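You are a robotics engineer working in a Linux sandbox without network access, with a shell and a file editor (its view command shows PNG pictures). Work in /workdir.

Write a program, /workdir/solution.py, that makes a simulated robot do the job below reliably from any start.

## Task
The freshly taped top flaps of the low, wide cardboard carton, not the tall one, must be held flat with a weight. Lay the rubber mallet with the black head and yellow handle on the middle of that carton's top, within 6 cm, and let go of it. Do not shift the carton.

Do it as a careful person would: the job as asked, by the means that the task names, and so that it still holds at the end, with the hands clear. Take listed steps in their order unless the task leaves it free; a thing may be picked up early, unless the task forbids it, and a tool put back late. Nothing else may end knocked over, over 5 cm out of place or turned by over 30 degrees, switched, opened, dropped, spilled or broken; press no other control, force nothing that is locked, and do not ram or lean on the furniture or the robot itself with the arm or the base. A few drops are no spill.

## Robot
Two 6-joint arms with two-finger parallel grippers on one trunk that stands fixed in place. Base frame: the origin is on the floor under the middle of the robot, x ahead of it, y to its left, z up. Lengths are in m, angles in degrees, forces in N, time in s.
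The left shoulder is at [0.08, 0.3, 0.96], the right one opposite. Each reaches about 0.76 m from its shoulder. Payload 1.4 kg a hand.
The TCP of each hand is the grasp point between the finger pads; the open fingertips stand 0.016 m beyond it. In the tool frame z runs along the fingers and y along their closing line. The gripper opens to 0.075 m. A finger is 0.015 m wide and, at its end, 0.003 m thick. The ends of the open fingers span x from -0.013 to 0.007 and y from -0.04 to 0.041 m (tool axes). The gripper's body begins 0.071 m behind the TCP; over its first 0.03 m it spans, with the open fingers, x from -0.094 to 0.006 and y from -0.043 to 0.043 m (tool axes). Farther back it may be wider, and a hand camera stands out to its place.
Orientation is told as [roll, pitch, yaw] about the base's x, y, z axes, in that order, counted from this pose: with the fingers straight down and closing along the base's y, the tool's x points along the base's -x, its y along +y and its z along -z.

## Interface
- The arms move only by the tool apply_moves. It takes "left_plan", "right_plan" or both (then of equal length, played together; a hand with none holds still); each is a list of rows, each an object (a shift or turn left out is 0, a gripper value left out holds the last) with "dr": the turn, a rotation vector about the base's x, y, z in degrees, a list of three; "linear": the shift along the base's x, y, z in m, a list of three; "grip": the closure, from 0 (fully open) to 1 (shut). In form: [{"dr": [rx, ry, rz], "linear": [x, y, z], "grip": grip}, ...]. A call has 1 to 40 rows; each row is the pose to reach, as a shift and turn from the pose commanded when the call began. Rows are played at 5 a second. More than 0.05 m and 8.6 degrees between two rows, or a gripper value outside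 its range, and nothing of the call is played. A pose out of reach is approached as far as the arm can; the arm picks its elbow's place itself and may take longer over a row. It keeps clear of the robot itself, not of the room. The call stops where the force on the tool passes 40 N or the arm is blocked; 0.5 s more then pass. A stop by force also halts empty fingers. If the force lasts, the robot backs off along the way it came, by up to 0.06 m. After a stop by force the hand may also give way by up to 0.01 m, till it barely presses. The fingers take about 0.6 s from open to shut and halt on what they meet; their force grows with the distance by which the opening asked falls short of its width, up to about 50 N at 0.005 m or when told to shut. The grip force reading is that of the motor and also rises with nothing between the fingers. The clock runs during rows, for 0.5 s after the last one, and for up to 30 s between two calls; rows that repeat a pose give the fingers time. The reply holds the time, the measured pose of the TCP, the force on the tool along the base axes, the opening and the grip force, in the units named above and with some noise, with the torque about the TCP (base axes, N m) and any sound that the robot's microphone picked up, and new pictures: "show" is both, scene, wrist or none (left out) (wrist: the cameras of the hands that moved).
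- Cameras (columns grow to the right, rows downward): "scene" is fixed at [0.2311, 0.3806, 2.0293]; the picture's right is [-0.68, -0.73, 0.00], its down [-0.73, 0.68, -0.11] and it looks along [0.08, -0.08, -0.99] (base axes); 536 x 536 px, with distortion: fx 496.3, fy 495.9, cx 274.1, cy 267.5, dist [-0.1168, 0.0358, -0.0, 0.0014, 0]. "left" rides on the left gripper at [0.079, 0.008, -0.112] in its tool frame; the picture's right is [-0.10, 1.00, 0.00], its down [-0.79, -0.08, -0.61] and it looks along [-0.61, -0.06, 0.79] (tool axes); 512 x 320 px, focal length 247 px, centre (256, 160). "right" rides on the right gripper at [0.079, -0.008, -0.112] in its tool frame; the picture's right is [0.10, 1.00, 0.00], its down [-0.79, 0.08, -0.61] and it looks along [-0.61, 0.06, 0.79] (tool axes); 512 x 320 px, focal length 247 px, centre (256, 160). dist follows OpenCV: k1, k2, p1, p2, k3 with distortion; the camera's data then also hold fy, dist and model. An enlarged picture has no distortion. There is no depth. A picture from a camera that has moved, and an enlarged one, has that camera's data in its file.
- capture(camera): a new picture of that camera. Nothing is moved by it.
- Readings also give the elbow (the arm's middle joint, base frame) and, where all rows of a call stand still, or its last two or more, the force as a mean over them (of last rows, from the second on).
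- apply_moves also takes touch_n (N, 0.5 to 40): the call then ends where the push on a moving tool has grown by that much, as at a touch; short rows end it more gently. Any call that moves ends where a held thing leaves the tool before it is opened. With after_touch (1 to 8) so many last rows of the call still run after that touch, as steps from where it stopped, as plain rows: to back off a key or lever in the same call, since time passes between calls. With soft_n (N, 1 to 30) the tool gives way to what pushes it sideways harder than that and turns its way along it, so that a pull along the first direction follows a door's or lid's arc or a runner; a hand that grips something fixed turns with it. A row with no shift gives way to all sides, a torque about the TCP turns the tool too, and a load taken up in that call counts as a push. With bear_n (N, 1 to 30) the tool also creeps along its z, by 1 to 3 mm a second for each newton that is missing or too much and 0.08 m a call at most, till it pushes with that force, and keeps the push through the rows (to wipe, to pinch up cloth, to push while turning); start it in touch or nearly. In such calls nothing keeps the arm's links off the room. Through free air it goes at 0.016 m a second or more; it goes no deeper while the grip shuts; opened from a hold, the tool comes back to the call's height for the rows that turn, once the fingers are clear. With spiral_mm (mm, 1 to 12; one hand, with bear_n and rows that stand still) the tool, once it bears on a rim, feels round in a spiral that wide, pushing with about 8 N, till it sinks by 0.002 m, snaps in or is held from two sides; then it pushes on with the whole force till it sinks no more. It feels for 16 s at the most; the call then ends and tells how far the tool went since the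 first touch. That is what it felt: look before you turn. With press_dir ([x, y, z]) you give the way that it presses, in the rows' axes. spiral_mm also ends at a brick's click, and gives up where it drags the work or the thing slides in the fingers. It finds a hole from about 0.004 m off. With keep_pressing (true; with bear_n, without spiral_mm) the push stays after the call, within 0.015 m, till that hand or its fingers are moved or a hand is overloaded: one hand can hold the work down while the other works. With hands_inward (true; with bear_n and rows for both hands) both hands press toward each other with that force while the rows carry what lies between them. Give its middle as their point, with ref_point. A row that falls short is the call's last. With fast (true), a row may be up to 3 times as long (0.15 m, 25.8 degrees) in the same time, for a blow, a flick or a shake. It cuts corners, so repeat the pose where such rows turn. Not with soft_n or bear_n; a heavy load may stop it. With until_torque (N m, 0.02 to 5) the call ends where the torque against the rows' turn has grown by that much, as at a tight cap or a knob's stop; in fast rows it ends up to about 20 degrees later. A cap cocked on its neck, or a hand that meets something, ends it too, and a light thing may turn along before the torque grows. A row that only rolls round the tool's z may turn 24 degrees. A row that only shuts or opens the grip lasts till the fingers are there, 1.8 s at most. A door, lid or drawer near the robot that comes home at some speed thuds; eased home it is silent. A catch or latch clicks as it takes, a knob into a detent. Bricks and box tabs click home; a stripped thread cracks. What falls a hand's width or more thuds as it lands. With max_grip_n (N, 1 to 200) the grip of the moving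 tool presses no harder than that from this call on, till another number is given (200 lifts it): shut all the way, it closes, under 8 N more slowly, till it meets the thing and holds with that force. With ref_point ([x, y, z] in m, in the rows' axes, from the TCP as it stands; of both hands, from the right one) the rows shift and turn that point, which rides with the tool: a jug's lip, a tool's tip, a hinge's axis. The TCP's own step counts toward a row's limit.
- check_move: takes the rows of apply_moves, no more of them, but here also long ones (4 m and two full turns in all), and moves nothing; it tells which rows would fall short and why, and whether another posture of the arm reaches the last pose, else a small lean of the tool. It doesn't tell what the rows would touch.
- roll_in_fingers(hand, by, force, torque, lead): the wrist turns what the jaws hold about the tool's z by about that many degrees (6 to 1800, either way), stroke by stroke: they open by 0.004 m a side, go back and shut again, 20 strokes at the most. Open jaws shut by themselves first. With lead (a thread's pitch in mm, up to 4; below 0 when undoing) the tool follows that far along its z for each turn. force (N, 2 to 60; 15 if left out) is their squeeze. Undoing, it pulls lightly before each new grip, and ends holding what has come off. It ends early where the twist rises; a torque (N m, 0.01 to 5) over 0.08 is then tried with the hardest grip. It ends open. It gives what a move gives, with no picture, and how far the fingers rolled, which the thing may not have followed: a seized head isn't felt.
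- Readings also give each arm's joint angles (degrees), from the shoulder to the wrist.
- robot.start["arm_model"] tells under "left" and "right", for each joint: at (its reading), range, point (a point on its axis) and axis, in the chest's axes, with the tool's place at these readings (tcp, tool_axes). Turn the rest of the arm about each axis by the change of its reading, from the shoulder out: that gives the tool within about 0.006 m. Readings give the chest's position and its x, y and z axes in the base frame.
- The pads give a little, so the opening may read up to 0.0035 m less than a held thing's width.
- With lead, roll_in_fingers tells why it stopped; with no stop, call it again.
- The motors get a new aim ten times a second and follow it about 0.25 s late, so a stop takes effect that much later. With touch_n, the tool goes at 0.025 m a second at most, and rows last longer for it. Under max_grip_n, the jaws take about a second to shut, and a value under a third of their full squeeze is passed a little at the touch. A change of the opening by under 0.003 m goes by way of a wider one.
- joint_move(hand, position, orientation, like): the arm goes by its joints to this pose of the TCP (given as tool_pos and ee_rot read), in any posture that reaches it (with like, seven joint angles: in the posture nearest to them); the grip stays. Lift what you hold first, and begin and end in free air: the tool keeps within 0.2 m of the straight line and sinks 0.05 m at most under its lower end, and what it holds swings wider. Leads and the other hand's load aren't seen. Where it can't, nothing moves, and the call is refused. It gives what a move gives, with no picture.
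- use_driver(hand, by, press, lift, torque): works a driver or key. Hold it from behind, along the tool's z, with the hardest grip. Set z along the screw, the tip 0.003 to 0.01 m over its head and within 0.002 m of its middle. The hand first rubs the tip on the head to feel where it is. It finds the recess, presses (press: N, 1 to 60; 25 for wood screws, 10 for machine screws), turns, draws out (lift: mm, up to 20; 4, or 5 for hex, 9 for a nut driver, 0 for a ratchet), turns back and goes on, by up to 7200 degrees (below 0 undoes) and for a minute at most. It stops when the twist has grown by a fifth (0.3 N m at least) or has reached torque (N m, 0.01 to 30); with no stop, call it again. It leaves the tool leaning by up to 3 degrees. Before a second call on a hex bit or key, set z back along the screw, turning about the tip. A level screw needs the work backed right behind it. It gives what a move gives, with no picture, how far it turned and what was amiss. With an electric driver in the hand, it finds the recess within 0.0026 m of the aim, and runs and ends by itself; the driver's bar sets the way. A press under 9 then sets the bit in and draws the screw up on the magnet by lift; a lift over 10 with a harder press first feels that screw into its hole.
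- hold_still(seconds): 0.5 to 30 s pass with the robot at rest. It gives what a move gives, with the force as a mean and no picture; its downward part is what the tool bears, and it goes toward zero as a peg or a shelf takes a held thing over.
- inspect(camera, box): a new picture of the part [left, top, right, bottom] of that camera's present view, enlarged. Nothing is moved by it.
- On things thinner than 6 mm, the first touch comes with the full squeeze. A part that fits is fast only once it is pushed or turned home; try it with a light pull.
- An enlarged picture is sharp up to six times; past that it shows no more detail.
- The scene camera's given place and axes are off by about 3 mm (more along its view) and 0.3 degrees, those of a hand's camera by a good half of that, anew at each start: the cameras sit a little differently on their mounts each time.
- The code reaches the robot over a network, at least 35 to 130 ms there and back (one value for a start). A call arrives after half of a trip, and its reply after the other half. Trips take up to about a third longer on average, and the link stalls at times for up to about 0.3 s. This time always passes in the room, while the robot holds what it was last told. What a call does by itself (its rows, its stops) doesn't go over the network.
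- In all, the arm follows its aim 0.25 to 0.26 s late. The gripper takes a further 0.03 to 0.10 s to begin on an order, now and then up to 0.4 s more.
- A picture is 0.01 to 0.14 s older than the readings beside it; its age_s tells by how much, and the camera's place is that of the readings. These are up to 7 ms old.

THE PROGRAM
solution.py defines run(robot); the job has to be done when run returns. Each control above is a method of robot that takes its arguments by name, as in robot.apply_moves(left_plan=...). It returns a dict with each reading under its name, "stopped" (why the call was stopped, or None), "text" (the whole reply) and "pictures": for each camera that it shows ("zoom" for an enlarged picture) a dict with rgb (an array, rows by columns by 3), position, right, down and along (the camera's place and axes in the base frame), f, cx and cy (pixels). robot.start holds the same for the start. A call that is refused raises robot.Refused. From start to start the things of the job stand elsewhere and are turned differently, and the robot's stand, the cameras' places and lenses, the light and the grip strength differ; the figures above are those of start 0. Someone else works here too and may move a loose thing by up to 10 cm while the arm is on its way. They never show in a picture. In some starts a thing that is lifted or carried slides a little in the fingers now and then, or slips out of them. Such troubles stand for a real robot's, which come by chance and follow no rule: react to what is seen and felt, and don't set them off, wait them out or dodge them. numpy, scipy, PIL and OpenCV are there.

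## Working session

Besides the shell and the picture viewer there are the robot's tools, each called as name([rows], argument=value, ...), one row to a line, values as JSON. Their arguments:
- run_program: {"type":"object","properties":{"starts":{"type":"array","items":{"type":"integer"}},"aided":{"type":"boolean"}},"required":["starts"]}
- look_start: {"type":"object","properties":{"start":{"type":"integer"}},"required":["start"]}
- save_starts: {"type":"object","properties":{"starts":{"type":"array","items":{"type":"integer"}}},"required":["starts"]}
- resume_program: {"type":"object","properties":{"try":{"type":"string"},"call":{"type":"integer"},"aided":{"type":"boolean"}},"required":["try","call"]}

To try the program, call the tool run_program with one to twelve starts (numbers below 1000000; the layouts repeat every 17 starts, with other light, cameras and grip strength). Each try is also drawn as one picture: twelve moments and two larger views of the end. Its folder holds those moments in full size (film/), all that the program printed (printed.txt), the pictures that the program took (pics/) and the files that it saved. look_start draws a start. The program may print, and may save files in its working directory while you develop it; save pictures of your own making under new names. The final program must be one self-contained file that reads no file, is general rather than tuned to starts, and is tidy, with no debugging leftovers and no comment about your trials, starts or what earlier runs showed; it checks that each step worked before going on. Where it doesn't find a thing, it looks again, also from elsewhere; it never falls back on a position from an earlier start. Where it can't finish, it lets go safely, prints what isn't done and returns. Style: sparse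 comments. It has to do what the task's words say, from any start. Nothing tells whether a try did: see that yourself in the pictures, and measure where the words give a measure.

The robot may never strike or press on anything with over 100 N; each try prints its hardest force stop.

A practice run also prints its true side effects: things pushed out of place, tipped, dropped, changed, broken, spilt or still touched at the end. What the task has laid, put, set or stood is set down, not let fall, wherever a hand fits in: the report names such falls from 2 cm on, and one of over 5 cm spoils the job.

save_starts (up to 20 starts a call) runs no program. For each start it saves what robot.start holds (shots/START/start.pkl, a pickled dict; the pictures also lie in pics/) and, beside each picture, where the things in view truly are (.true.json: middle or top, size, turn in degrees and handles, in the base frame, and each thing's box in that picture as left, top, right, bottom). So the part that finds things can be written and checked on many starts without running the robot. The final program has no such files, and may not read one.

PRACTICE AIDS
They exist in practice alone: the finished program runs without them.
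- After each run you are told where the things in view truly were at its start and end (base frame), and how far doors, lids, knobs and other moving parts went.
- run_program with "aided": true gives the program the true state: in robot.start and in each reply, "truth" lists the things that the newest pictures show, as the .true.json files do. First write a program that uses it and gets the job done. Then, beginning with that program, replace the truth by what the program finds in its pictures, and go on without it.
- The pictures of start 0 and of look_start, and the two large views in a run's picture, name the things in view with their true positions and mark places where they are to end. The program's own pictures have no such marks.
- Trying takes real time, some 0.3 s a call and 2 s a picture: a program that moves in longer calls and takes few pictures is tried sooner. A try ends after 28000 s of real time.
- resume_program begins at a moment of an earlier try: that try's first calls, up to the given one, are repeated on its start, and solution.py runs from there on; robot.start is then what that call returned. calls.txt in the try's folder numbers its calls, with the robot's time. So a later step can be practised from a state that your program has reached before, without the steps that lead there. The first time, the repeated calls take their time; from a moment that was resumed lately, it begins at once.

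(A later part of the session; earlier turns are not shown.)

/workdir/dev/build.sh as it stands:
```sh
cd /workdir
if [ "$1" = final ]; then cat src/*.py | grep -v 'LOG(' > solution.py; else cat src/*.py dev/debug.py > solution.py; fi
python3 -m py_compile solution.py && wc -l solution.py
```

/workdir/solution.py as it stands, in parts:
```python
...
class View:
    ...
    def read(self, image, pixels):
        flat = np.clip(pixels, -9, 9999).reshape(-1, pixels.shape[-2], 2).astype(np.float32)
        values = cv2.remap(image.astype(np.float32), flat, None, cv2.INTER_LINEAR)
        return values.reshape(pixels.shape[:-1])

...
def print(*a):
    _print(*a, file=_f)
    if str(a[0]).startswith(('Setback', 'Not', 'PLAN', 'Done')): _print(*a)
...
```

```bash
cd /workdir && cat src/e_move.py src/f_job.py
```

```text
# ---------------------------------------------------------------- moving

CREEP, TOUCH = 0.012, 18


class Setback(Exception):
    """A step did not work."""


class Link:
    """The robot's controls and its latest readings."""

    def __init__(self, robot):
        self.robot, self.state = robot, dict(robot.start)
        self.whites = {name: View(picture).white for name, picture in robot.start["pictures"].items()}

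    def call(self, control, **arguments):
        try:
            reply = getattr(self.robot, control)(**arguments)
        except self.robot.Refused as refusal:
            raise Setback(f"{control} was refused: {refusal}") from refusal
        self.state.update(reply)
        return reply

    def view(self, camera):
        return View(self.call("capture", camera=camera)["pictures"][camera], self.whites[camera])


class Limb(Arm):
    """The moves of one arm. Its soft joints trail their aim, so the aim leads by their sag and friction."""

    def __init__(self, link, side):
        super().__init__(link.state, side)
        self.link, self.load, self.width = link, 0.0, WIDE
        self.aim, self.wound = self.angles, np.zeros(6)

    def reading(self, name):
        return self.link.state[f"{self.side}_{name}"]

    @property
    def pose(self):
        pose = frame(self.reading("tool_pos"))
        turn = Rotation.from_euler("xyz", self.reading("ee_rot"), degrees=True)
        pose[:3, :3] = turn.as_matrix() @ np.diag([-1.0, 1.0, -1.0])
        return pose

    @property
    def angles(self):
        return self.joints(self.pose)

    @property
    def gap(self):
        return self.reading("finger_gap")

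    @property
    def upward(self):
        return self.reading("contact_force")[2]

    @property
    def holds(self):
        return abs(self.gap - self.width) < 0.0065 and self.reading("gripper_force") > 10

    def view(self):
        view = self.link.view(self.side)
        view.hidden = hand_mask(view, self.pose, self.gap)
        return view

    def sight(self, mallet, span):
        return track_mallet(self.view(), mallet, self.pose, span)

    def off(self, pose):
        shift, turn = difference(self.pose, pose)
        return max(np.linalg.norm(shift), 0.15 * np.linalg.norm(turn))

    def apply(self, rows, **options):
        reply = self.link.call("apply_moves", **{self.side + "_plan": rows}, **options)
        if reply["stopped"] or np.abs(self.aim - self.angles).max() > 0.25:
            self.aim = self.angles + self.sag(self.angles, np.clip(-self.upward, -WEIGHT, WEIGHT))
        if reply["stopped"]:
            raise Setback(reply["stopped"])

    def grip(self, opening, force=200, rows=2):
        self.apply([{"grip": float(np.clip(1 - opening / WIDE, 0, 1))}] * rows, max_grip_n=force)

    def command(self, aims, speed):
        """Lead the aim through these joint angles. At creeping speed, a touch stops the move."""
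        guard = {"touch_n": TOUCH} if speed <= CREEP else {}
        aims = np.vstack([self.aim, np.clip(aims, *STOPS)])
        poses = self.forward(aims)[0]
        shifts, turns = np.linalg.norm(difference(poses[:-1], poses[1:]), axis=-1)
        lengths = np.max([shifts, 0.27 * turns, 0.1 * np.abs(np.diff(aims, axis=0)).max(1)], 0)
        ends = np.append(0, np.cumsum(lengths + 1e-6))
        count = int(1.25 * ends[-1] / (0.2 * speed)) + 1
        t = np.arange(1, count + 1) / count
        marks = ends[-1] * (t - 0.25 * np.sin(2 * np.pi * t) / (2 * np.pi))
        rows = np.stack([np.interp(marks, ends, column) for column in aims.T], 1)
        origin = poses[0]
        for batch in np.array_split(rows, count // 41 + 1):
            poses, self.aim = self.forward(batch)[0], batch[-1]
            self.apply([{"linear": shift.tolist(), "dr": np.degrees(turn).tolist()}
                        for shift, turn in zip(*difference(origin, poses))], **guard)
            origin = poses[-1]

    def play(self, way, speed, load=None):
        """Pass through these joint angles. Given a new load, the lead starts afresh; else it is kept."""
        way = np.vstack([self.angles, way])
        sags = self.sag(way, self.load if load is None else load)
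        wound = [self.wound]
        for step, band in zip(np.diff(way, axis=0), STICK + 0.35 * np.abs(sags[1:])):
            wound.append(np.clip(wound[-1] + 2 * step, -band, band))
        aims = way + sags + wound
        if load is None:
            aims += self.aim - aims[0]
        else:
            self.load = load
        self.wound = wound[-1]
        self.command(aims, speed)

    def go(self, pose, speed, load=None):
        shift, turn = difference(self.pose, pose)
        t = np.linspace(0.2, 1, 5)[:, None]
        self.play(self.joints(moved(self.pose, t * shift, t * turn), LOW[2]), speed, load)

    def settle(self, pose, within, tries=3):
        for _ in range(tries):
            if self.off(pose) > within:
                self.go(pose, 0.05)

    def creep(self, pose):
        """Go on along the fingers to this pose, or till they touch something."""
        with suppress(Setback):
            for _ in range(7):
                left = (pose[:3, 3] - self.pose[:3, 3]) @ pose[:3, 2]
                if left < 0.0005 or self.upward > 7:
                    return
                self.go(pose @ frame(UP * min(0.01 - left, 0.001)), CREEP)

    def bear_down(self, pose, force):
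        """Sink through this pose till the hand presses with about this force."""
        for extra in range(8):
            height = self.pose[2, 3]
            joints = self.raised(pose, height - pose[2, 3])
            self.load, self.wound = -force - extra / 2, np.zeros(6)
            self.command([joints + self.sag(joints, self.load)], 0.035)
            if height - self.pose[2, 3] < 0.004 and self.upward > -2.5:
                return
        raise Setback("nothing bore the mallet up")


# ---------------------------------------------------------------- the job

PARK = np.radians([0, 115, 105, 60, 0, 0])
PEEKS = np.radians([[0, 100, 72, 88, 0, 0], [0, 95, 85, 88, 0, 0]])
BENCH_HEIGHT = 0.8
CLOSE_ENOUGH, ALLOWED = 0.052, 0.057
TRIES = 16


class Moved(Setback):
    """The mallet or the carton is no longer where it was seen."""


def first_found(finds):
    return next((find for find in finds if find is not None), None)


def unknown_room():
    """A room in which anything may stand as high as the carton."""
    table = SimpleNamespace(pose=frame([0.6, 0, BENCH_HEIGHT]), apart=np.ones((1, 1)))
    return Room(frame([9, 0, BENCH_HEIGHT + 2 * CARTON[2]]), table, None, {})


class Job:
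    def __init__(self, robot):
        self.link = Link(robot)
        self.arms = [Limb(self.link, side) for side in ("left", "right")]
        self.grasps, self.failed = all_grasps(), []
        self.room, self.height = unknown_room(), BENCH_HEIGHT + CARTON[2]
        self.near, self.laid = False, None
        self.view = View(robot.start["pictures"]["scene"])

    def travel(self, arm, end, load=None):
        for _ in range(3):
            way = route(self.room, arm, arm.angles, end, arm.gap, load)
            if way is None:
                raise Setback(f"there is no clear way for the {arm.side} arm")
            for leg in np.array_split(way[1:], 1 if load is None else 3):
                arm.play(leg, 0.15 if load is None else 0.1)
            if arm.off(arm.forward(end)[0]) < 0.045:
                return
        raise Setback(f"the {arm.side} arm did not arrive")

    def arm_mask(self, view):
        mask = np.zeros(view.light.shape, np.uint8)
        for arm in self.arms:
            for *centre, radius in np.vstack([arm.forward(arm.angles)[1], placed(arm.pose, hand_balls(arm.gap))]):
                size = view.data["f"] * (radius + 0.02) / np.linalg.norm(centre - view.place)
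                cv2.circle(mask, tuple(view.project(np.array(centre)).astype(int).tolist()), int(size), 1, -1)
        return mask

    def read_room(self, view, peeks=()):
        """True if the pictures show the carton and the table; the mallet may still be missing."""
        carton = first_found(find_carton(each, self.height) for each in (view, *peeks))
        if carton is None:
            return False
        hidden = self.arm_mask(view) | view.paint([carry(carton, carton_corners())], 4)
        mallet = first_found(find_mallet(each, carton) for each in (view, *peeks))
        if mallet is not None:
            hidden |= view.paint([carry(mallet, mallet_parts()[0]), carry(mallet, mallet_balls()[3:, :3])], 9)
        table = survey_table(view, carton[2, 3] - CARTON[2], hidden)
        if table is None:
            return False
        self.room, self.height = Room(carton, table, mallet, self.room.parked), carton[2, 3]
        if mallet is not None and self.room.void(spot(mallet, HEAD)) > 0.08:
            self.room.mallet = None
        return True

    def parkings(self, arm):
        """Folded postures, first those that hide least of the table."""
        postures = PARK + np.radians([-15, 10, 35, 65])[:, None] * [arm.outward, 0, 0, 0, 0, 0]
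        steps = np.linspace(-TABLE / 2, TABLE / 2, 16)
        rays = unit(carry(self.room.table.pose, grid(steps, steps, [0.0])) - self.view.place)
        tool, links = arm.forward(postures)
        balls = np.concatenate([links, placed(tool, hand_balls(WIDE))], 1)
        apart = np.linalg.norm(np.cross(balls[:, :, None, :3] - self.view.place, rays), axis=-1) - balls[..., 3:]
        hides = (apart.min(1) < 0.02).mean(1)
        near = ramp(-self.room.void(tool[:, :3, 3]), -0.25, 0.0)
        return postures[np.argsort(hides + 0.03 * near + 0.0025 * np.arange(4) ** 2)]

    def park(self, arm, joints):
        self.room.parked[arm] = joints
        if arm.off(arm.forward(joints)[0]) < 0.045:
            return
        try:
            self.travel(arm, joints)
        except Setback:
            arm.go(moved(arm.pose, UP * 0.06), 0.05, 0.0)
            self.travel(arm, joints)
        if np.abs(arm.aim - arm.angles).max() > 0.025:
            arm.aim = arm.angles + arm.wound

    def peek(self, arm, posture):
        """A picture of the table from the hand's camera."""
        x, y, _ = self.room.table.pose[:3, 3] - arm.base
        self.park(arm, posture + [np.arctan2(y, x), 0, 0, 0, 0, 0])
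        return arm.view()

    def look(self, k):
        """Find the carton and the mallet with the arms folded away; for a higher k, from elsewhere."""
        peeks = []
        try:
            for arm in self.arms:
                if k >= 2:
                    peeks.append(self.peek(arm, PEEKS[k - 2]))
                self.park(arm, self.parkings(arm)[k])
        except Setback as setback:
            print("Setback:", setback)
            return False
        return self.read_room(self.link.view("scene"), peeks) and self.room.mallet is not None

    def next_transfer(self):
        """The plan for what the pictures show, or None if the mallet lies where it should."""
        trouble = "the mallet and the low carton were not both found"
        for k in range(4):
            if not self.look(k):
                continue
            LOG("room", self.room)
            miss = self.room.miss()
            if self.laid and np.isfinite(miss) and not stands(self.room.mallet):
                if miss < CLOSE_ENOUGH:
                    return None
                drift = difference(self.laid.goal, self.room.mallet)[0]
                if np.linalg.norm(drift) < 0.045:
                    self.laid.arm.drift = drift * [1, 1, 0]
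            plan = first_found(choose(self.room, self.arms, grasps, self.failed) for grasps in self.grasps)
            if plan is not None or miss < ALLOWED:
                return plan
            trouble = "no way was found to bring it there"
        raise Setback(trouble)

    def carton_moved(self):
        carton = find_carton(self.link.view("scene"), self.height, 1e-3)
        if carton is None:
            return False
        shift, turn = difference(self.room.carton, carton)
        if np.linalg.norm(shift) < 0.015 and abs(np.sin(turn[2])) < 0.08:
            return False
        self.room.carton = carton
        return True

    def take(self, plan):
        """Grip the mallet, guided by the hand's camera, and lift it a little."""
        arm, grasp = plan.arm, plan.grasp
        arm.grip(grasp.opening)
        self.travel(arm, arm.joints(lookout(plan.mallet @ grasp.pose)))
        mallet = arm.sight(plan.mallet, 0.032)
        if mallet is None:
            raise Setback("the hand's camera does not show the mallet")
        if self.carton_moved() or np.linalg.norm((spot(mallet, HEAD) - spot(plan.mallet, HEAD))[:2]) > 0.035:
            raise Moved("something has been moved")
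        self.near = True
        for standoff, span in ((0.05, 0.016), (0.022, 0.01)):
            arm.settle(mallet @ grasp.early @ frame(-UP * standoff), 0.003)
            mallet = arm.sight(mallet, span)
            if mallet is None:
                raise Setback("the mallet was lost from sight")
        arm.creep(mallet @ grasp.early)
        seen = arm.sight(mallet, 0.008)
        mallet = mallet if seen is None else seen
        _, aside, short = (np.linalg.inv(arm.pose) @ mallet @ grasp.early)[:3, 3]
        if abs(aside) > (grasp.opening - grasp.width) / 2 + 0.003 or short > 0.01:
            raise Setback("the mallet is not between the fingers")
        if grasp.staged:
            arm.grip(NARROW)
            arm.creep(mallet @ grasp.pose)
        arm.width = grasp.width
        arm.grip(0.0)
        self.check_hold(arm)
        self.lift(plan)

    def lift(self, plan):
        arm, self.laid = plan.arm, None
        tool, width = arm.pose, arm.gap
        above = hover(self.room, arm, tool)
        arm.play(np.linspace(arm.angles, above, 5)[1:], 0.05, WEIGHT)
        arm.settle(arm.forward(above)[0], 0.013, 2)
        self.check_hold(arm)
        if arm.gap < width - 0.0022:
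            plan.goal = plan.mallet
            self.set_down(plan, tool)
            raise Setback("the mallet was sliding out of the fingers")
        self.near = False

    @staticmethod
    def check_hold(arm):
        if not arm.holds:
            raise Setback("the fingers do not hold the mallet")

    def lay(self, plan):
        """Carry the mallet over its goal and set it down there."""
        arm, grasp = plan.arm, plan.grasp
        for _ in range(3):
            self.travel(arm, hover(self.room, arm, plan.goal @ grasp.pose), np.linalg.inv(grasp.pose))
            self.check_hold(arm)
            if not (self.carton_moved() and self.room.on_carton(plan.goal)):
                break
            spots, costs = carton_spots(self.room, arm, grasp)
            if np.isinf(costs.min()):
                raise Setback("the carton has been moved out of this grasp's reach")
            plan.goal = spots[(costs + 2 * np.linalg.norm(difference(plan.goal, spots)[1], axis=1)).argmin()]
        self.set_down(plan, plan.goal @ grasp.pose)

    def set_down(self, plan, tool):
        """Lower the mallet till it is borne, ease the grip so that it settles flat, and let go."""
        arm = plan.arm
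        self.near = True
        arm.play(np.linspace(arm.angles, arm.joints(tool), 5)[1:], 0.035)
        arm.bear_down(tool, 4.0)
        self.laid = plan if arm.holds else None
        with suppress(Setback):  # settling in the fingers may read as a slip
            arm.grip(0.0, 6, 5)
            arm.bear_down(tool, 3.0)
        self.room.mallet = arm.pose @ np.linalg.inv(plan.grasp.pose)
        self.withdraw(plan)

    def withdraw(self, plan):
        arm, grasp = plan.arm, plan.grasp
        arm.grip(max(grasp.opening, 0.05))
        tool = arm.pose
        outward = -tool[:3, :3] @ (grasp.inward @ grasp.pose[:3, :3])
        arm.go(moved(tool, outward * 0.025), 0.04, 0.0)
        arm.settle(moved(tool, outward * 0.05), 0.012, 2)
        arm.settle(moved(tool, outward * 0.06 + UP * 0.025), 0.015, 2)
        self.near = False

    def recover(self, plan):
        """After a setback: lay the mallet down if it is still held, and get the hand clear."""
        arm = plan.arm
        for goal in (plan.goal, plan.mallet):
            if arm.holds:
                try:
                    self.near, plan.goal = False, goal
                    arm.play([hover(self.room, arm, arm.pose)], 0.05, WEIGHT)
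                    return self.lay(plan)
                except Setback as setback:
                    print("Setback:", setback)
        with suppress(Setback):
            if arm.holds:
                self.set_down(plan, arm.pose)
            elif self.near or arm.load:
                self.room.mallet = None
                self.withdraw(plan)
        if arm.holds:
            raise Setback("there was no place to set it down")

    def finish(self):
        if not self.read_room(self.view):
            for arm in self.arms:
                arm.go(moved(arm.pose, UP * 0.12), 0.1)
        plan = self.next_transfer()
        for _ in range(TRIES):
            if plan is None:
                break
            try:
                self.take(plan)
                self.lay(plan)
            except Setback as setback:
                print("Setback:", setback)
                if not isinstance(setback, Moved):
                    self.failed.append(plan)
                self.recover(plan)
            plan = self.next_transfer()
        if self.room.miss() >= ALLOWED:
            raise Setback(f"{TRIES} tries did not bring it there")
        return self.room.miss()


def run(robot):
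    try:
        miss = Job(robot).finish()
        print(f"Done: the mallet lies {100 * miss:.1f} cm from the middle of the low carton's top.")
    except Setback as setback:
        print(f"Not done: the mallet is not known to lie on the middle of the low carton, since {setback}.")
```

```bash
cd /workdir && sh dev/build.sh && cat dev/debug.py dev/rep.py dev/lg.sh && ls runs | tail -5
```

```text
1326 solution.py


import pickle as _pk, time as _time, traceback as _tb
np.set_printoptions(precision=3, suppress=True, linewidth=220)
_log = []
_f = open('log.txt', 'w', buffering=1)
_print = print
def print(*a):
    _print(*a, file=_f)
    if str(a[0]).startswith(('Setback', 'Not', 'PLAN', 'Done')): _print(*a)
def gname(g):
    if g.width > 0.04: return "HEAD %d tilt %d at %s cam %s" % (round(np.degrees(g.lean)), round(np.degrees(np.arcsin(g.inward[0] / np.cos(g.lean)))), g.pose[:3, 3] - HEAD, "over" if g.pose[2, 0] > 0 else "under")
    ax = unit(np.array([1.0, 0.0, SLOPE]))
    return "lean %d tilt %d %s s %.3f" % (round(np.degrees(g.lean)), round(np.degrees(np.arcsin(g.pose[:3, 2] @ ax))), "cam-head" if g.pose[0, 0] > 0 else "cam-tail", g.pose[0, 3])
def LOG(kind, *a):
    if kind == "sight":
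        prior, fit, tool = a[:3]
        d = np.linalg.inv(prior) @ fit.pose
        sh = (spot(fit.pose, on_handle(0.08)) - spot(prior, on_handle(0.08))) @ prior[:3, :3]
        print("   SIGHT", "ag %.2f y %.2f d %.2f" % (fit.agree, fit.yellow, fit.dark), "shift", (sh * 1000).round(), "turn", np.degrees(difference(np.eye(4), d)[1]).round(1))
        _log.append(dict(prior=prior, fit=fit.pose, tool=tool, view=_last["pic"], gap=_last.get(_last["side"] + "gap", 0.075), side=_last["side"], truth=_last.get("truth"), extra=a[3:]))
        _pk.dump(_log, open("sights.pkl", "wb"))
    elif kind == "room":
        r = a[0]
        print("ROOM carton", r.carton[:3, 3], round(np.degrees(heading(r.carton))), "mallet", r.mallet[:3, 3], round(np.degrees(heading(r.mallet))), "ON END" if stands(r.mallet) else "flat" if r.mallet[2, 2] > 0.99 else "LEANS %d" % np.degrees(np.arccos(r.mallet[2, 2])))
    elif kind == "plan":
        arm, g, goal, cost = a
        print("PLAN", arm.side, gname(g), "cost %.1f" % cost, "roll %d" % np.degrees(np.arccos(min(goal[2, 2], 1))), goal[:3, 3], round(np.degrees(heading(goal))))
    else:
        print("  ", kind, *a)
_last = {}
def _pose(r, h):
    pose = frame(r[h + "_tool_pos"])
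    pose[:3, :3] = Rotation.from_euler("xyz", r[h + "_ee_rot"], degrees=True).as_matrix() @ np.diag([-1.0, 1.0, -1.0])
    return pose
class _Spy:
    def __init__(s, robot):
        s.robot, s.start, s.Refused, s.n, s.t = robot, robot.start, robot.Refused, 0, None
        s.arms = {h: Arm(robot.start, h) for h in ("left", "right")}
        s.cmd = {h: _pose(robot.start, h) for h in s.arms}
    def __getattr__(s, name):
        def f(**k):
            r = getattr(s.robot, name)(**k); s.n += 1
            if name == "apply_moves":
                h = "left" if "left_plan" in k else "right"; p = k[h + "_plan"]; _last[h + "gap"] = r[h + "_finger_gap"]
                odd = [l for l in r["text"].split("\n") if "reach" in l or "sound" in l or "short" in l]
                was = moved(s.cmd[h], p[-1].get("linear", [0.0] * 3), np.radians(p[-1].get("dr", [0.0] * 3)))
                s.cmd[h] = _pose(r, h) if r["stopped"] or "out of reach" in r["text"] else was
                lag = "lag %s q %s" % ((difference(_pose(r, h), was)[0] * 1000).round().astype(int), np.degrees(s.arms[h].joints(was) - s.arms[h].joints(_pose(r, h))).round(1))
                print("%3d t%.0f %s n%d" % (s.n, r["time"], h[0], len(p)), (np.array(p[-1].get("linear", [0] * 3)) * 1000).round().astype(int), np.round(p[-1].get("dr", [0] * 3)).astype(int), "->", (np.array(r[h + "_tool_pos"]) * 1000).round().astype(int), np.round(r[h + "_ee_rot"]).astype(int), "F", np.round(r[h + "_contact_force"]).astype(int), "gap", r[h + "_finger_gap"], "G", r[h + "_gripper_force"], lag, r["stopped"] or "", *odd)
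            elif name == "capture":
                c = k["camera"]; _last.update(pic=r["pictures"][c], side=c, truth=r.get("truth"))
                print("%3d capture" % s.n, c)
            else:
                print("%3d" % s.n, name, k)
            for t in r.get("truth") or []:
                if "mallet" in t["name"] or t["name"] == "carton":
                    line = "       T %s %s yaw %s tilt %s z %s" % (t["name"][:3], t["centre"], t["yaw"], t["tilt"], t["foot_top_z"])
                    if _last.get(t["name"]) != line: print(line)
                    _last[t["name"]] = line
            return r
        return f
_run = run
def run(robot):
    _run(_Spy(robot))
import re,sys,glob,numpy as np
for d in sorted(sum([glob.glob(f'runs/{a}*') for a in sys.argv[1:]],[])):
    L=open(d+'/log.txt').read().split('\n')
    cars=[np.array(eval(re.search(r'\[.*?\]',l).group())) for l in L if 'T car' in l]
    F=[np.abs([int(x) for x in re.search(r'F \[(.*?)\]',l).group(1).split()]) for l in L if ' F [' in l]
    sg=np.array([[float(x) for x in re.search(r'ag (\S+) y (\S+) d (\S+)',l).groups()] for l in L if 'SIGHT' in l])
    gaps=[float(re.search(r'gap (\S+)',l).group(1)) for l in L if ' gap ' in l]
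    held=[g for g in gaps if .012<g<.028]
    snd=[l for l in L if 'sound' in l]
    # mallet state just before each opening from a hold
    rel=[];last=None;pg=1
    for l in L:
        if 'T rub' in l: last=l
        m=re.search(r' gap (\S+)',l)
        if m:
            g=float(m.group(1))
            if .012<pg<.028 and g>.03 and last: rel.append('z%.3f t%s'%(eval(re.search(r'\[.*?\]',last).group())[2],re.search(r'tilt (\S+)',last).group(1)))
            pg=g
    print(d[5:],'car',(np.ptp(cars,axis=0)*1000).round() if cars else '', 'Fmax',np.linalg.norm(F,axis=1).max().round(),'sight min',sg.min(0) if len(sg) else '','held',(min(held),max(held)) if held else '','rel',rel,'stops',sum('stopped' in l for l in L),'OOR',sum('out of reach' in l for l in L),'snd',len(snd))
# usage: lg.sh run from to
sed -n "${2:-1},${3:-\$}p" /workdir/runs/$1/log.txt | sed -e 's/  */ /g' -e 's/\[ /[/g' -e 's/ \]/]/g' -e 's/; the commanded pose is now the measured one//' -e 's/hand out of reach, approached as far as the arm can/OOR/' -e 's/ G [0-9.]*//' | cut -c1-${4:-210}
030_start32
030_start33
030_start41
030_start42
030_start49
```

run_program(starts=[1,5,6,7,9,12,13,14,108,111,42,32], aided=true)

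```text
start 1: the program ran to its end; ended at 129 s after 41 calls; force stops 0; side effects: none; picture: runs/031_start1/film.png
truly, at the start (base frame, m): rubber mallet middle [0.435, 0.167, 0.819], turned -99.0 degrees; carton middle [0.731, 0.089, 0.859], turned -94.0 degrees; tape measure middle [0.5, -0.171, 0.823], turned 180.0 degrees
truly, at the end (base frame, m): rubber mallet middle [0.713, 0.114, 0.956], turned -89.0 degrees; carton middle [0.731, 0.089, 0.859], turned -94.0 degrees; tape measure middle [0.5, -0.171, 0.823], turned 180.0 degrees
PLAN left lean 34 tilt 0 cam-head s 0.087 cost 6.5 roll 20 [0.746 0.118 0.925] -109
Setback: the hand's camera does not show the mallet
PLAN left lean 34 tilt 9 cam-head s 0.085 cost 7.8 roll 20 [0.726 0.108 0.926] -93
Done: the mallet lies 3.2 cm from the middle of the low carton's top.

start 5: the program ran to its end; ended at 120 s after 41 calls; force stops 0; side effects: none; picture: runs/031_start5/film.png
truly, at the start (base frame, m): rubber mallet middle [0.408, -0.131, 0.819], turned 149.0 degrees; carton middle [0.648, 0.077, 0.859], turned -56.0 degrees; tape measure middle [0.652, -0.298, 0.823], turned -135.0 degrees
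truly, at the end (base frame, m): rubber mallet middle [0.635, 0.088, 0.956], turned 138.0 degrees; carton middle [0.648, 0.077, 0.859], turned -56.0 degrees
PLAN left lean 34 tilt 0 cam-head s 0.087 cost 3.6 roll 0 [0.649 0.097 0.919] -108
Setback: something has been moved
PLAN left lean -12 tilt -28 cam-head s 0.075 cost 4.7 roll 0 [0.636 0.081 0.918] 140
Done: the mallet lies 1.8 cm from the middle of the low carton's top.

start 6: the program ran to its end; ended at 158 s after 62 calls; force stops 0; side effects: none; picture: runs/031_start6/film.png
truly, at the start (base frame, m): rubber mallet middle [0.747, -0.318, 0.819], turned -132.0 degrees; carton middle [0.592, -0.002, 0.859], turned -102.0 degrees
truly, at the end (base frame, m): rubber mallet middle [0.597, 0.032, 0.956], turned -107.0 degrees; carton middle [0.592, -0.002, 0.859], turned -102.0 degrees
PLAN right lean 34 tilt -28 cam-head s 0.067 cost 7.3 roll 0 [0.599 0.031 0.928] -100
Setback: stopped in row 13 (right hand): the held thing left the tool; the commanded pose is now the measured one
PLAN right lean 24 tilt -28 cam-head s 0.071 cost 5.9 roll 0 [0.601 0.031 0.927] -104
Done: the mallet lies 3.5 cm from the middle of the low carton's top.

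start 7: the program ran to its end; ended at 94 s after 34 calls; force stops 0; side effects: none; picture: runs/031_start7/film.png
truly, at the start (base frame, m): rubber mallet middle [0.523, -0.141, 0.819], turned -45.0 degrees; carton middle [0.631, 0.062, 0.859], turned -43.0 degrees; tape measure middle [0.742, -0.318, 0.823], turned -135.0 degrees
truly, at the end (base frame, m): rubber mallet middle [0.613, 0.054, 0.956], turned -38.0 degrees; carton middle [0.631, 0.062, 0.859], turned -43.0 degrees
PLAN right lean 34 tilt 28 cam-head s 0.081 cost 8.0 roll 10 [0.609 0.065 0.931] -40
Done: the mallet lies 1.9 cm from the middle of the low carton's top.

start 9: the program ran to its end; ended at 96 s after 35 calls; force stops 0; side effects: none; picture: runs/031_start9/film.png
truly, at the start (base frame, m): rubber mallet middle [0.457, -0.202, 0.819], turned 140.0 degrees; carton middle [0.665, 0.105, 0.859], turned 44.0 degrees; tape measure middle [0.65, -0.297, 0.823], turned -135.0 degrees
truly, at the end (base frame, m): rubber mallet middle [0.645, 0.109, 0.956], turned -173.0 degrees; carton middle [0.665, 0.105, 0.859], turned 44.0 degrees
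PLAN left lean 12 tilt -28 cam-head s 0.075 cost 5.1 roll 0 [0.646 0.117 0.927] -172
Done: the mallet lies 2.0 cm from the middle of the low carton's top.

start 12: the program ran to its end; ended at 96 s after 35 calls; force stops 0; side effects: none; picture: runs/031_start12/film.png
truly, at the start (base frame, m): rubber mallet middle [0.476, -0.144, 0.819], turned -45.0 degrees; carton middle [0.618, 0.107, 0.859], turned -38.0 degrees; tape measure middle [0.688, -0.264, 0.823], turned -135.0 degrees
truly, at the end (base frame, m): rubber mallet middle [0.584, 0.097, 0.956], turned -37.0 degrees; carton middle [0.618, 0.107, 0.859], turned -38.0 degrees; tape measure middle [0.688, -0.264, 0.823], turned -135.0 degrees
PLAN right lean 34 tilt 18 cam-head s 0.083 cost 8.2 roll 10 [0.604 0.094 0.926] -40
Done: the mallet lies 3.7 cm from the middle of the low carton's top.

start 13: the program ran to its end; ended at 93 s after 35 calls; force stops 0; side effects: none; picture: runs/031_start13/film.png
truly, at the start (base frame, m): rubber mallet middle [0.547, -0.173, 0.819], turned 125.0 degrees; carton middle [0.683, 0.134, 0.859], turned -140.0 degrees; tape measure middle [0.718, -0.294, 0.823], turned -135.0 degrees
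truly, at the end (base frame, m): rubber mallet middle [0.698, 0.13, 0.956], turned 165.0 degrees; carton middle [0.683, 0.134, 0.859], turned -140.0 degrees
PLAN left lean 0 tilt -40 cam-head s 0.069 cost 5.8 roll 0 [0.698 0.127 0.917] 164
Done: the mallet lies 1.6 cm from the middle of the low carton's top.

start 14: the program ran to its end; ended at 120 s after 39 calls; force stops 0; side effects: none; picture: runs/031_start14/film.png
truly, at the start (base frame, m): rubber mallet middle [0.379, 0.0, 0.819], turned 97.0 degrees; carton middle [0.684, -0.165, 0.859], turned 72.0 degrees; tape measure middle [0.416, -0.35, 0.823], turned 180.0 degrees
truly, at the end (base frame, m): rubber mallet middle [0.682, -0.177, 0.956], turned 85.0 degrees; carton middle [0.684, -0.165, 0.859], turned 72.0 degrees; tape measure middle [0.416, -0.35, 0.823], turned 180.0 degrees
PLAN right lean -24 tilt 28 cam-tail s 0.069 cost 8.1 roll 20 [ 0.699 -0.196  0.934] 109
Setback: the hand's camera does not show the mallet
PLAN right lean -34 tilt 28 cam-head s 0.081 cost 5.8 roll 0 [ 0.678 -0.184  0.925] 84
Done: the mallet lies 1.2 cm from the middle of the low carton's top.

start 108: the program ran to its end; ended at 111 s after 42 calls; force stops 0; side effects: none; picture: runs/031_start108/film.png
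truly, at the start (base frame, m): rubber mallet middle [0.747, -0.318, 0.819], turned -132.0 degrees; carton middle [0.592, -0.002, 0.859], turned -102.0 degrees
truly, at the end (base frame, m): rubber mallet middle [0.592, 0.021, 0.956], turned -103.0 degrees; carton middle [0.592, -0.002, 0.859], turned -102.0 degrees
PLAN right lean 34 tilt -18 cam-head s 0.077 cost 5.2 roll 0 [0.598 0.021 0.922] -100
Done: the mallet lies 2.5 cm from the middle of the low carton's top.

start 111: the program ran to its end; ended at 93 s after 35 calls; force stops 0; side effects: none; picture: runs/031_start111/film.png
truly, at the start (base frame, m): rubber mallet middle [0.457, -0.202, 0.819], turned 140.0 degrees; carton middle [0.665, 0.105, 0.859], turned 44.0 degrees; tape measure middle [0.65, -0.297, 0.823], turned -135.0 degrees
truly, at the end (base frame, m): rubber mallet middle [0.644, 0.1, 0.956], turned -173.0 degrees; carton middle [0.665, 0.105, 0.859], turned 44.0 degrees
PLAN left lean 12 tilt -28 cam-head s 0.075 cost 5.3 roll 0 [0.648 0.113 0.922] -172
Done: the mallet lies 2.0 cm from the middle of the low carton's top.

start 42: the program ran to its end; ended at 147 s after 55 calls; force stops 0; side effects: none; picture: runs/031_start42/film.png
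truly, at the start (base frame, m): rubber mallet middle [0.389, 0.016, 0.818], turned -42.0 degrees; carton middle [0.62, 0.176, 0.859], turned 149.0 degrees; tape measure middle [0.652, -0.158, 0.823], turned -135.0 degrees
truly, at the end (base frame, m): rubber mallet middle [0.621, 0.203, 0.956], turned -102.0 degrees; carton middle [0.62, 0.176, 0.859], turned 149.0 degrees; tape measure middle [0.652, -0.158, 0.823], turned -135.0 degrees
PLAN left lean 24 tilt 28 cam-tail s 0.069 cost 5.4 roll 0 [0.615 0.199 0.923] -100
Setback: stopped in row 1 (left hand): the held thing left the tool; the commanded pose is now the measured one
PLAN left lean 24 tilt 28 cam-tail s 0.069 cost 6.1 roll 0 [0.615 0.199 0.923] -100
Done: the mallet lies 2.8 cm from the middle of the low carton's top.

start 32: the program ran to its end; ended at 186 s after 72 calls; force stops 0; side effects: none; picture: runs/031_start32/film.png
truly, at the start (base frame, m): rubber mallet middle [0.489, -0.066, 0.819], turned -7.0 degrees; carton middle [0.804, 0.081, 0.859], turned -40.0 degrees; tape measure middle [0.79, -0.27, 0.823], turned -135.0 degrees
truly, at the end (base frame, m): rubber mallet middle [0.766, 0.084, 0.956], turned 88.0 degrees; carton middle [0.804, 0.081, 0.859], turned -40.0 degrees
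PLAN right lean -12 tilt 28 cam-tail s 0.073 cost 17.4 roll 0 [ 0.55  -0.135  0.788] 108
Setback: something has been moved
PLAN right lean 0 tilt 28 cam-tail s 0.075 cost 17.9 roll 0 [ 0.508 -0.092  0.788] 108
PLAN left lean -54 tilt -9 cam-head s 0.081 cost 10.9 roll 9 [0.781 0.089 0.929] 88
Done: the mallet lies 3.7 cm from the middle of the low carton's top.
```

```bash
cd /workdir && python3 dev/rep.py 031
```

```text
031_start1 car [0. 0. 1.] Fmax 13.0 sight min [0.28 0.03 0.41] held (0.0207, 0.0218) rel ['z0.956 t0'] stops 0 OOR 0 snd 0
031_start108 car [0. 0. 1.] Fmax 19.0 sight min [0.7  0.97 0.77] held (0.0218, 0.0222) rel ['z0.956 t0'] stops 0 OOR 0 snd 0
031_start111 car [0. 0. 1.] Fmax 13.0 sight min [0.67 0.98 0.94] held (0.0228, 0.0236) rel ['z0.958 t8'] stops 0 OOR 0 snd 0
031_start12 car [0. 0. 1.] Fmax 21.0 sight min [0.72 0.79 0.82] held (0.0209, 0.022) rel ['z0.956 t0'] stops 0 OOR 0 snd 0
031_start13 car [0. 0. 1.] Fmax 17.0 sight min [0.4  0.65 0.95] held (0.023, 0.0232) rel ['z0.957 t2'] stops 0 OOR 1 snd 0
031_start14 car [0. 0. 0.] Fmax 20.0 sight min [0.29 0.7  0.89] held (0.0211, 0.0225) rel ['z0.956 t2'] stops 0 OOR 1 snd 0
031_start32 car [0. 0. 1.] Fmax 19.0 sight min [0.61 0.87 0.93] held (0.0195, 0.023) rel ['z0.819 t1', 'z0.956 t1'] stops 0 OOR 0 snd 0
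031_start42 car [0. 0. 0.] Fmax 11.0 sight min [0.72 0.99 0.93] held (0.0227, 0.0236) rel ['z0.956 t0'] stops 2 OOR 0 snd 0
031_start5 car [0. 0. 0.] Fmax 18.0 sight min [0.38 0.89 0.91] held (0.0228, 0.0237) rel ['z0.957 t2'] stops 0 OOR 1 snd 0
031_start6 car [0. 0. 1.] Fmax 18.0 sight min [0.7  0.99 0.85] held (0.0207, 0.0236) rel ['z0.956 t0'] stops 2 OOR 0 snd 0
031_start7 car [0. 0. 1.] Fmax 17.0 sight min [0.8  0.88 0.95] held (0.022, 0.022) rel ['z0.957 t5'] stops 0 OOR 1 snd 0
031_start9 car [0. 0. 1.] Fmax 13.0 sight min [0.73 0.91 0.95] held (0.0232, 0.0236) rel ['z0.956 t0'] stops 0 OOR 0 snd 0
```

View /workdir/runs/031_start32/film.png

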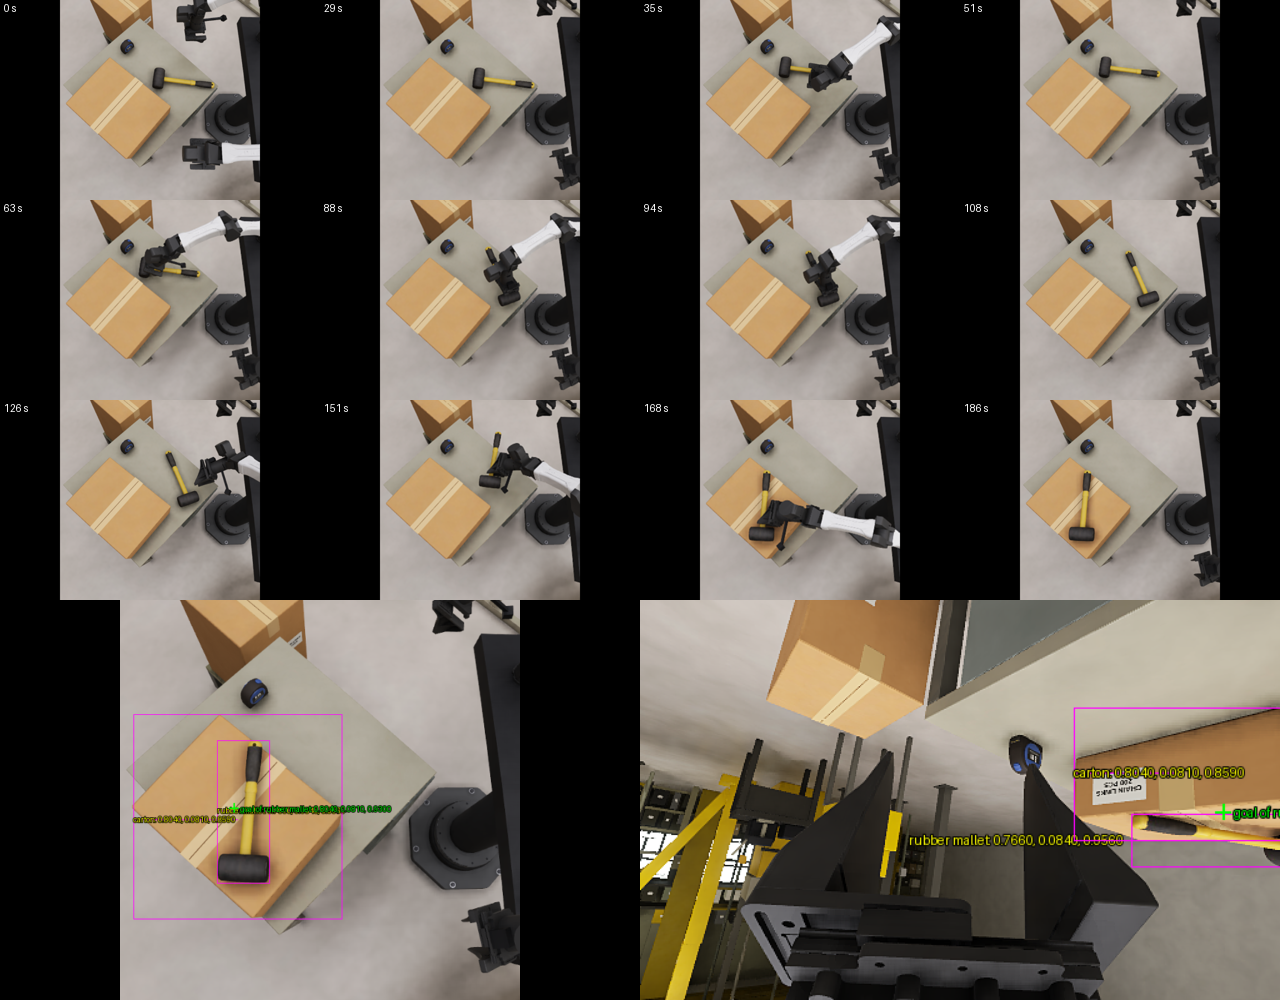

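```bash
cd /workdir && sh dev/build.sh final && awk 'length>120{print FILENAME": "FNR": "length}' solution.py; grep -n "LOG\|truth\|open(" solution.py; python3 - <<'E'
import ast,collections
src=open('solution.py').read()
t=ast.parse(src)
defs=set()
for n in ast.walk(t):
    if isinstance(n,(ast.FunctionDef,ast.ClassDef)): defs.add(n.name)
for n in t.body:
    if isinstance(n,ast.Assign):
        for x in ast.walk(n.targets[0]):
            if isinstance(x,ast.Name): defs.add(x.id)
    if isinstance(n,(ast.Import,ast.ImportFrom)):
        for a in n.names: defs.add(a.asname or a.name)
used=collections.Counter()
for n in ast.walk(t):
    if isinstance(n,ast.Name) and isinstance(n.ctx,ast.Load): used[n.id]+=1
    if isinstance(n,ast.Attribute): used[n.attr]+=1
print([d for d in defs if not used[d]])
E
python3 -m pyflakes solution.py 2>&1 | head; cp solution.py /tmp/final_v2.py; rm -rf src_old4; cp -r src src_old4
```

```text
1258 solution.py
['run']
python3.13: No module named pyflakes
```

run_program(starts=[204,205,206,207,208,209,210,211,212,213,214,215])

```text
start 204: the program ran to its end; ended at 178 s after 68 calls; force stops 0; side effects: none; picture: runs/032_start204/film.png
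truly, at the start (base frame, m): rubber mallet middle [0.433, 0.191, 0.819], turned -7.0 degrees; carton middle [0.404, 0.55, 0.859], turned -73.0 degrees; tape measure middle [0.655, 0.25, 0.823], turned -90.0 degrees
truly, at the end (base frame, m): rubber mallet middle [0.385, 0.536, 0.956], turned 31.0 degrees; carton middle [0.404, 0.55, 0.859], turned -73.0 degrees
Setback: something has been moved
Done: the mallet lies 2.3 cm from the middle of the low carton's top.

start 205: the program ran to its end; ended at 100 s after 34 calls; force stops 0; side effects: none; picture: runs/032_start205/film.png
truly, at the start (base frame, m): rubber mallet middle [0.435, 0.167, 0.819], turned -99.0 degrees; carton middle [0.731, 0.089, 0.859], turned -94.0 degrees; tape measure middle [0.5, -0.171, 0.823], turned 180.0 degrees
truly, at the end (base frame, m): rubber mallet middle [0.723, 0.122, 0.956], turned -103.0 degrees; carton middle [0.731, 0.089, 0.859], turned -94.0 degrees; tape measure middle [0.5, -0.171, 0.823], turned 180.0 degrees
Done: the mallet lies 3.4 cm from the middle of the low carton's top.

start 206: the program ran to its end; ended at 369 s after 152 calls; force stops 1, the hardest at 40 N; side effects: none; picture: runs/032_start206/film.png
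truly, at the start (base frame, m): rubber mallet middle [0.477, 0.304, 0.819], turned -166.0 degrees; carton middle [0.472, 0.582, 0.859], turned -179.0 degrees
truly, at the end (base frame, m): rubber mallet middle [0.477, 0.595, 0.956], turned -92.0 degrees; carton middle [0.472, 0.582, 0.859], turned -179.0 degrees
Setback: something has been moved
Setback: stopped in row 1 (left hand): the force on the tool passed its limit at 40 N (the readings are from after the stop); the commanded pose is now the measured one
Setback: the fingers do not hold the mallet
Setback: stopped in row 2 (left hand): the held thing left the tool; the commanded pose is now the measured one
Setback: stopped in row 11 (left hand): the held thing left the tool; the commanded pose is now the measured one
Setback: the fingers do not hold the mallet
Setback: the mallet is not between the fingers
Done: the mallet lies 1.5 cm from the middle of the low carton's top.

start 207: the program ran to its end; ended at 92 s after 34 calls; force stops 0; side effects: none; picture: runs/032_start207/film.png
truly, at the start (base frame, m): rubber mallet middle [0.559, -0.123, 0.819], turned 124.0 degrees; carton middle [0.803, 0.066, 0.859], turned -128.0 degrees; tape measure middle [0.741, -0.246, 0.823], turned -135.0 degrees
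truly, at the end (base frame, m): rubber mallet middle [0.775, 0.043, 0.956], turned 91.0 degrees; carton middle [0.803, 0.066, 0.859], turned -128.0 degrees
Done: the mallet lies 3.7 cm from the middle of the low carton's top.

start 208: the program ran to its end; ended at 108 s after 42 calls; force stops 0; side effects: none; picture: runs/032_start208/film.png
truly, at the start (base frame, m): rubber mallet middle [0.45, -0.069, 0.819], turned 125.0 degrees; carton middle [0.675, 0.191, 0.859], turned 52.0 degrees; tape measure middle [0.652, -0.228, 0.823], turned -135.0 degrees
truly, at the end (base frame, m): rubber mallet middle [0.688, 0.162, 0.956], turned 105.0 degrees; carton middle [0.675, 0.191, 0.859], turned 52.0 degrees; tape measure middle [0.652, -0.228, 0.823], turned -135.0 degrees
Done: the mallet lies 3.2 cm from the middle of the low carton's top.

start 209: the program ran to its end; ended at 100 s after 38 calls; force stops 0; side effects: none; picture: runs/032_start209/film.png
truly, at the start (base frame, m): rubber mallet middle [0.408, -0.131, 0.819], turned 149.0 degrees; carton middle [0.648, 0.077, 0.859], turned -56.0 degrees; tape measure middle [0.652, -0.298, 0.823], turned -135.0 degrees
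truly, at the end (base frame, m): rubber mallet middle [0.646, 0.103, 0.956], turned -109.0 degrees; carton middle [0.648, 0.077, 0.859], turned -56.0 degrees
Done: the mallet lies 2.7 cm from the middle of the low carton's top.

start 210: the program ran to its end; ended at 135 s after 37 calls; force stops 0; side effects: none; picture: runs/032_start210/film.png
truly, at the start (base frame, m): rubber mallet middle [0.747, -0.318, 0.819], turned -132.0 degrees; carton middle [0.592, -0.002, 0.859], turned -102.0 degrees
truly, at the end (base frame, m): rubber mallet middle [0.587, 0.029, 0.956], turned -100.0 degrees; carton middle [0.592, -0.002, 0.859], turned -102.0 degrees
Setback: something has been moved
Done: the mallet lies 3.2 cm from the middle of the low carton's top.

start 211: the program ran to its end; ended at 177 s after 64 calls; force stops 1, the hardest at 40 N; side effects: none; picture: runs/032_start211/film.png
truly, at the start (base frame, m): rubber mallet middle [0.523, -0.141, 0.819], turned -45.0 degrees; carton middle [0.631, 0.062, 0.859], turned -43.0 degrees; tape measure middle [0.742, -0.318, 0.823], turned -135.0 degrees
truly, at the end (base frame, m): rubber mallet middle [0.614, 0.054, 0.956], turned -42.0 degrees; carton middle [0.631, 0.062, 0.859], turned -43.0 degrees
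Setback: the hand's camera does not show the mallet
Setback: stopped in row 1 (right hand): the force on the tool passed its limit at 40 N (the readings are from after the stop); the commanded pose is now the measured one
Done: the mallet lies 1.9 cm from the middle of the low carton's top.

start 212: the program ran to its end; ended at 96 s after 36 calls; force stops 0; side effects: none; picture: runs/032_start212/film.png
truly, at the start (base frame, m): rubber mallet middle [0.389, 0.016, 0.818], turned -42.0 degrees; carton middle [0.62, 0.176, 0.859], turned 149.0 degrees; tape measure middle [0.652, -0.158, 0.823], turned -135.0 degrees
truly, at the end (base frame, m): rubber mallet middle [0.617, 0.215, 0.956], turned -101.0 degrees; carton middle [0.62, 0.176, 0.859], turned 149.0 degrees; tape measure middle [0.652, -0.158, 0.823], turned -135.0 degrees
Done: the mallet lies 4.0 cm from the middle of the low carton's top.

start 213: the program ran to its end; ended at 168 s after 65 calls; force stops 0; side effects: none; picture: runs/032_start213/film.png
truly, at the start (base frame, m): rubber mallet middle [0.457, -0.202, 0.819], turned 140.0 degrees; carton middle [0.665, 0.105, 0.859], turned 44.0 degrees; tape measure middle [0.65, -0.297, 0.823], turned -135.0 degrees
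truly, at the end (base frame, m): rubber mallet middle [0.656, 0.115, 0.956], turned -173.0 degrees; carton middle [0.665, 0.105, 0.859], turned 44.0 degrees
Setback: something has been moved
Setback: stopped in row 2 (left hand): the held thing left the tool; the commanded pose is now the measured one
Done: the mallet lies 1.4 cm from the middle of the low carton's top.

start 214: the program ran to its end; ended at 122 s after 41 calls; force stops 0; side effects: none; picture: runs/032_start214/film.png
truly, at the start (base frame, m): rubber mallet middle [0.534, 0.245, 0.819], turned -174.0 degrees; carton middle [0.452, 0.508, 0.859], turned 176.0 degrees
truly, at the end (base frame, m): rubber mallet middle [0.454, 0.535, 0.956], turned -97.0 degrees; carton middle [0.452, 0.508, 0.859], turned 176.0 degrees
Setback: something has been moved
Done: the mallet lies 2.8 cm from the middle of the low carton's top.

start 215: the program ran to its end; ended at 95 s after 35 calls; force stops 0; side effects: none; picture: runs/032_start215/film.png
truly, at the start (base frame, m): rubber mallet middle [0.525, -0.093, 0.819], turned 128.0 degrees; carton middle [0.803, 0.081, 0.859], turned -59.0 degrees; tape measure middle [0.813, -0.318, 0.823], turned -135.0 degrees
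truly, at the end (base frame, m): rubber mallet middle [0.777, 0.067, 0.956], turned 97.0 degrees; carton middle [0.803, 0.081, 0.859], turned -59.0 degrees
Done: the mallet lies 2.8 cm from the middle of the low carton's top.
```

```bash
cd /workdir && ls runs/032_start206 runs/032_start206/pics | head -80; cut -c1-220 runs/032_start206/calls.txt | head -70
```

```text
runs/032_start206:
calls.txt
film
film.png
pics
printed.txt
solution.py

runs/032_start206/pics:
000_left.json
000_left.png
000_right.json
000_right.png
000_scene.json
000_scene.png
004_scene.json
004_scene.png
009_left.json
009_left.png
010_scene.json
010_scene.png
013_scene.json
013_scene.png
018_left.json
018_left.png
019_scene.json
019_scene.png
021_left.json
021_left.png
023_left.json
023_left.png
028_left.json
028_left.png
045_scene.json
045_scene.png
049_left.json
049_left.png
050_scene.json
050_scene.png
053_left.json
053_left.png
055_left.json
055_left.png
061_left.json
061_left.png
072_scene.json
072_scene.png
076_left.json
076_left.png
077_scene.json
077_scene.png
079_left.json
079_left.png
081_left.json
081_left.png
086_left.json
086_left.png
099_scene.json
099_scene.png
103_left.json
103_left.png
104_scene.json
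104_scene.png
106_left.json
106_left.png
108_left.json
108_left.png
113_left.json
113_left.png
123_scene.json
123_scene.png
127_left.json
127_left.png
128_scene.json
128_scene.png
131_left.json
131_left.png
134_left.json
134_left.png
137_left.json
1 16.9 s apply_moves
2 21.1 s apply_moves
3 21.2 s capture
4 34.0 s apply_moves
5 41.3 s apply_moves
6 41.4 s capture
7 41.7 s capture
8 49.4 s apply_moves
9 49.5 s capture
10 61.3 s apply_moves
11 67.8 s apply_moves
12 68.0 s capture
13 68.3 s capture
14 70.7 s apply_moves
15 70.8 s capture
16 72.4 s apply_moves
17 72.5 s capture
18 75.9 s apply_moves
19 78.2 s apply_moves
20 79.8 s apply_moves
21 79.9 s capture
22 81.3 s apply_moves
23 83.2 s apply_moves
24 84.1 s apply_moves
25 86.4 s apply_moves
26 93.6 s apply_moves
27 96.5 s apply_moves
28 99.1 s apply_moves
29 100.3 s apply_moves
30 102.6 s apply_moves
31 104.0 s apply_moves
32 105.5 s apply_moves
33 110.9 s apply_moves
34 111.1 s capture
35 123.6 s apply_moves
36 129.8 s apply_moves
37 130.0 s capture
38 130.2 s capture
39 132.7 s apply_moves
40 133.7 s apply_moves
41 133.8 s capture
42 135.6 s apply_moves
43 135.7 s capture
44 137.7 s apply_moves
45 139.9 s apply_moves
46 141.6 s apply_moves
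47 143.2 s apply_moves
48 143.3 s capture
49 144.9 s apply_moves
50 147.4 s apply_moves
51 148.3 s apply_moves
52 149.9 s apply_moves
53 152.1 s apply_moves
54 153.5 s apply_moves
55 155.2 s apply_moves
56 160.7 s apply_moves
57 160.9 s capture
58 172.7 s apply_moves
59 179.1 s apply_moves
60 179.2 s capture
61 179.6 s capture
62 182.2 s apply_moves
63 182.4 s capture
64 184.2 s apply_moves
65 184.3 s capture
66 186.3 s apply_moves
67 188.2 s apply_moves
68 189.8 s apply_moves
69 189.9 s capture
70 191.3 s apply_moves
```

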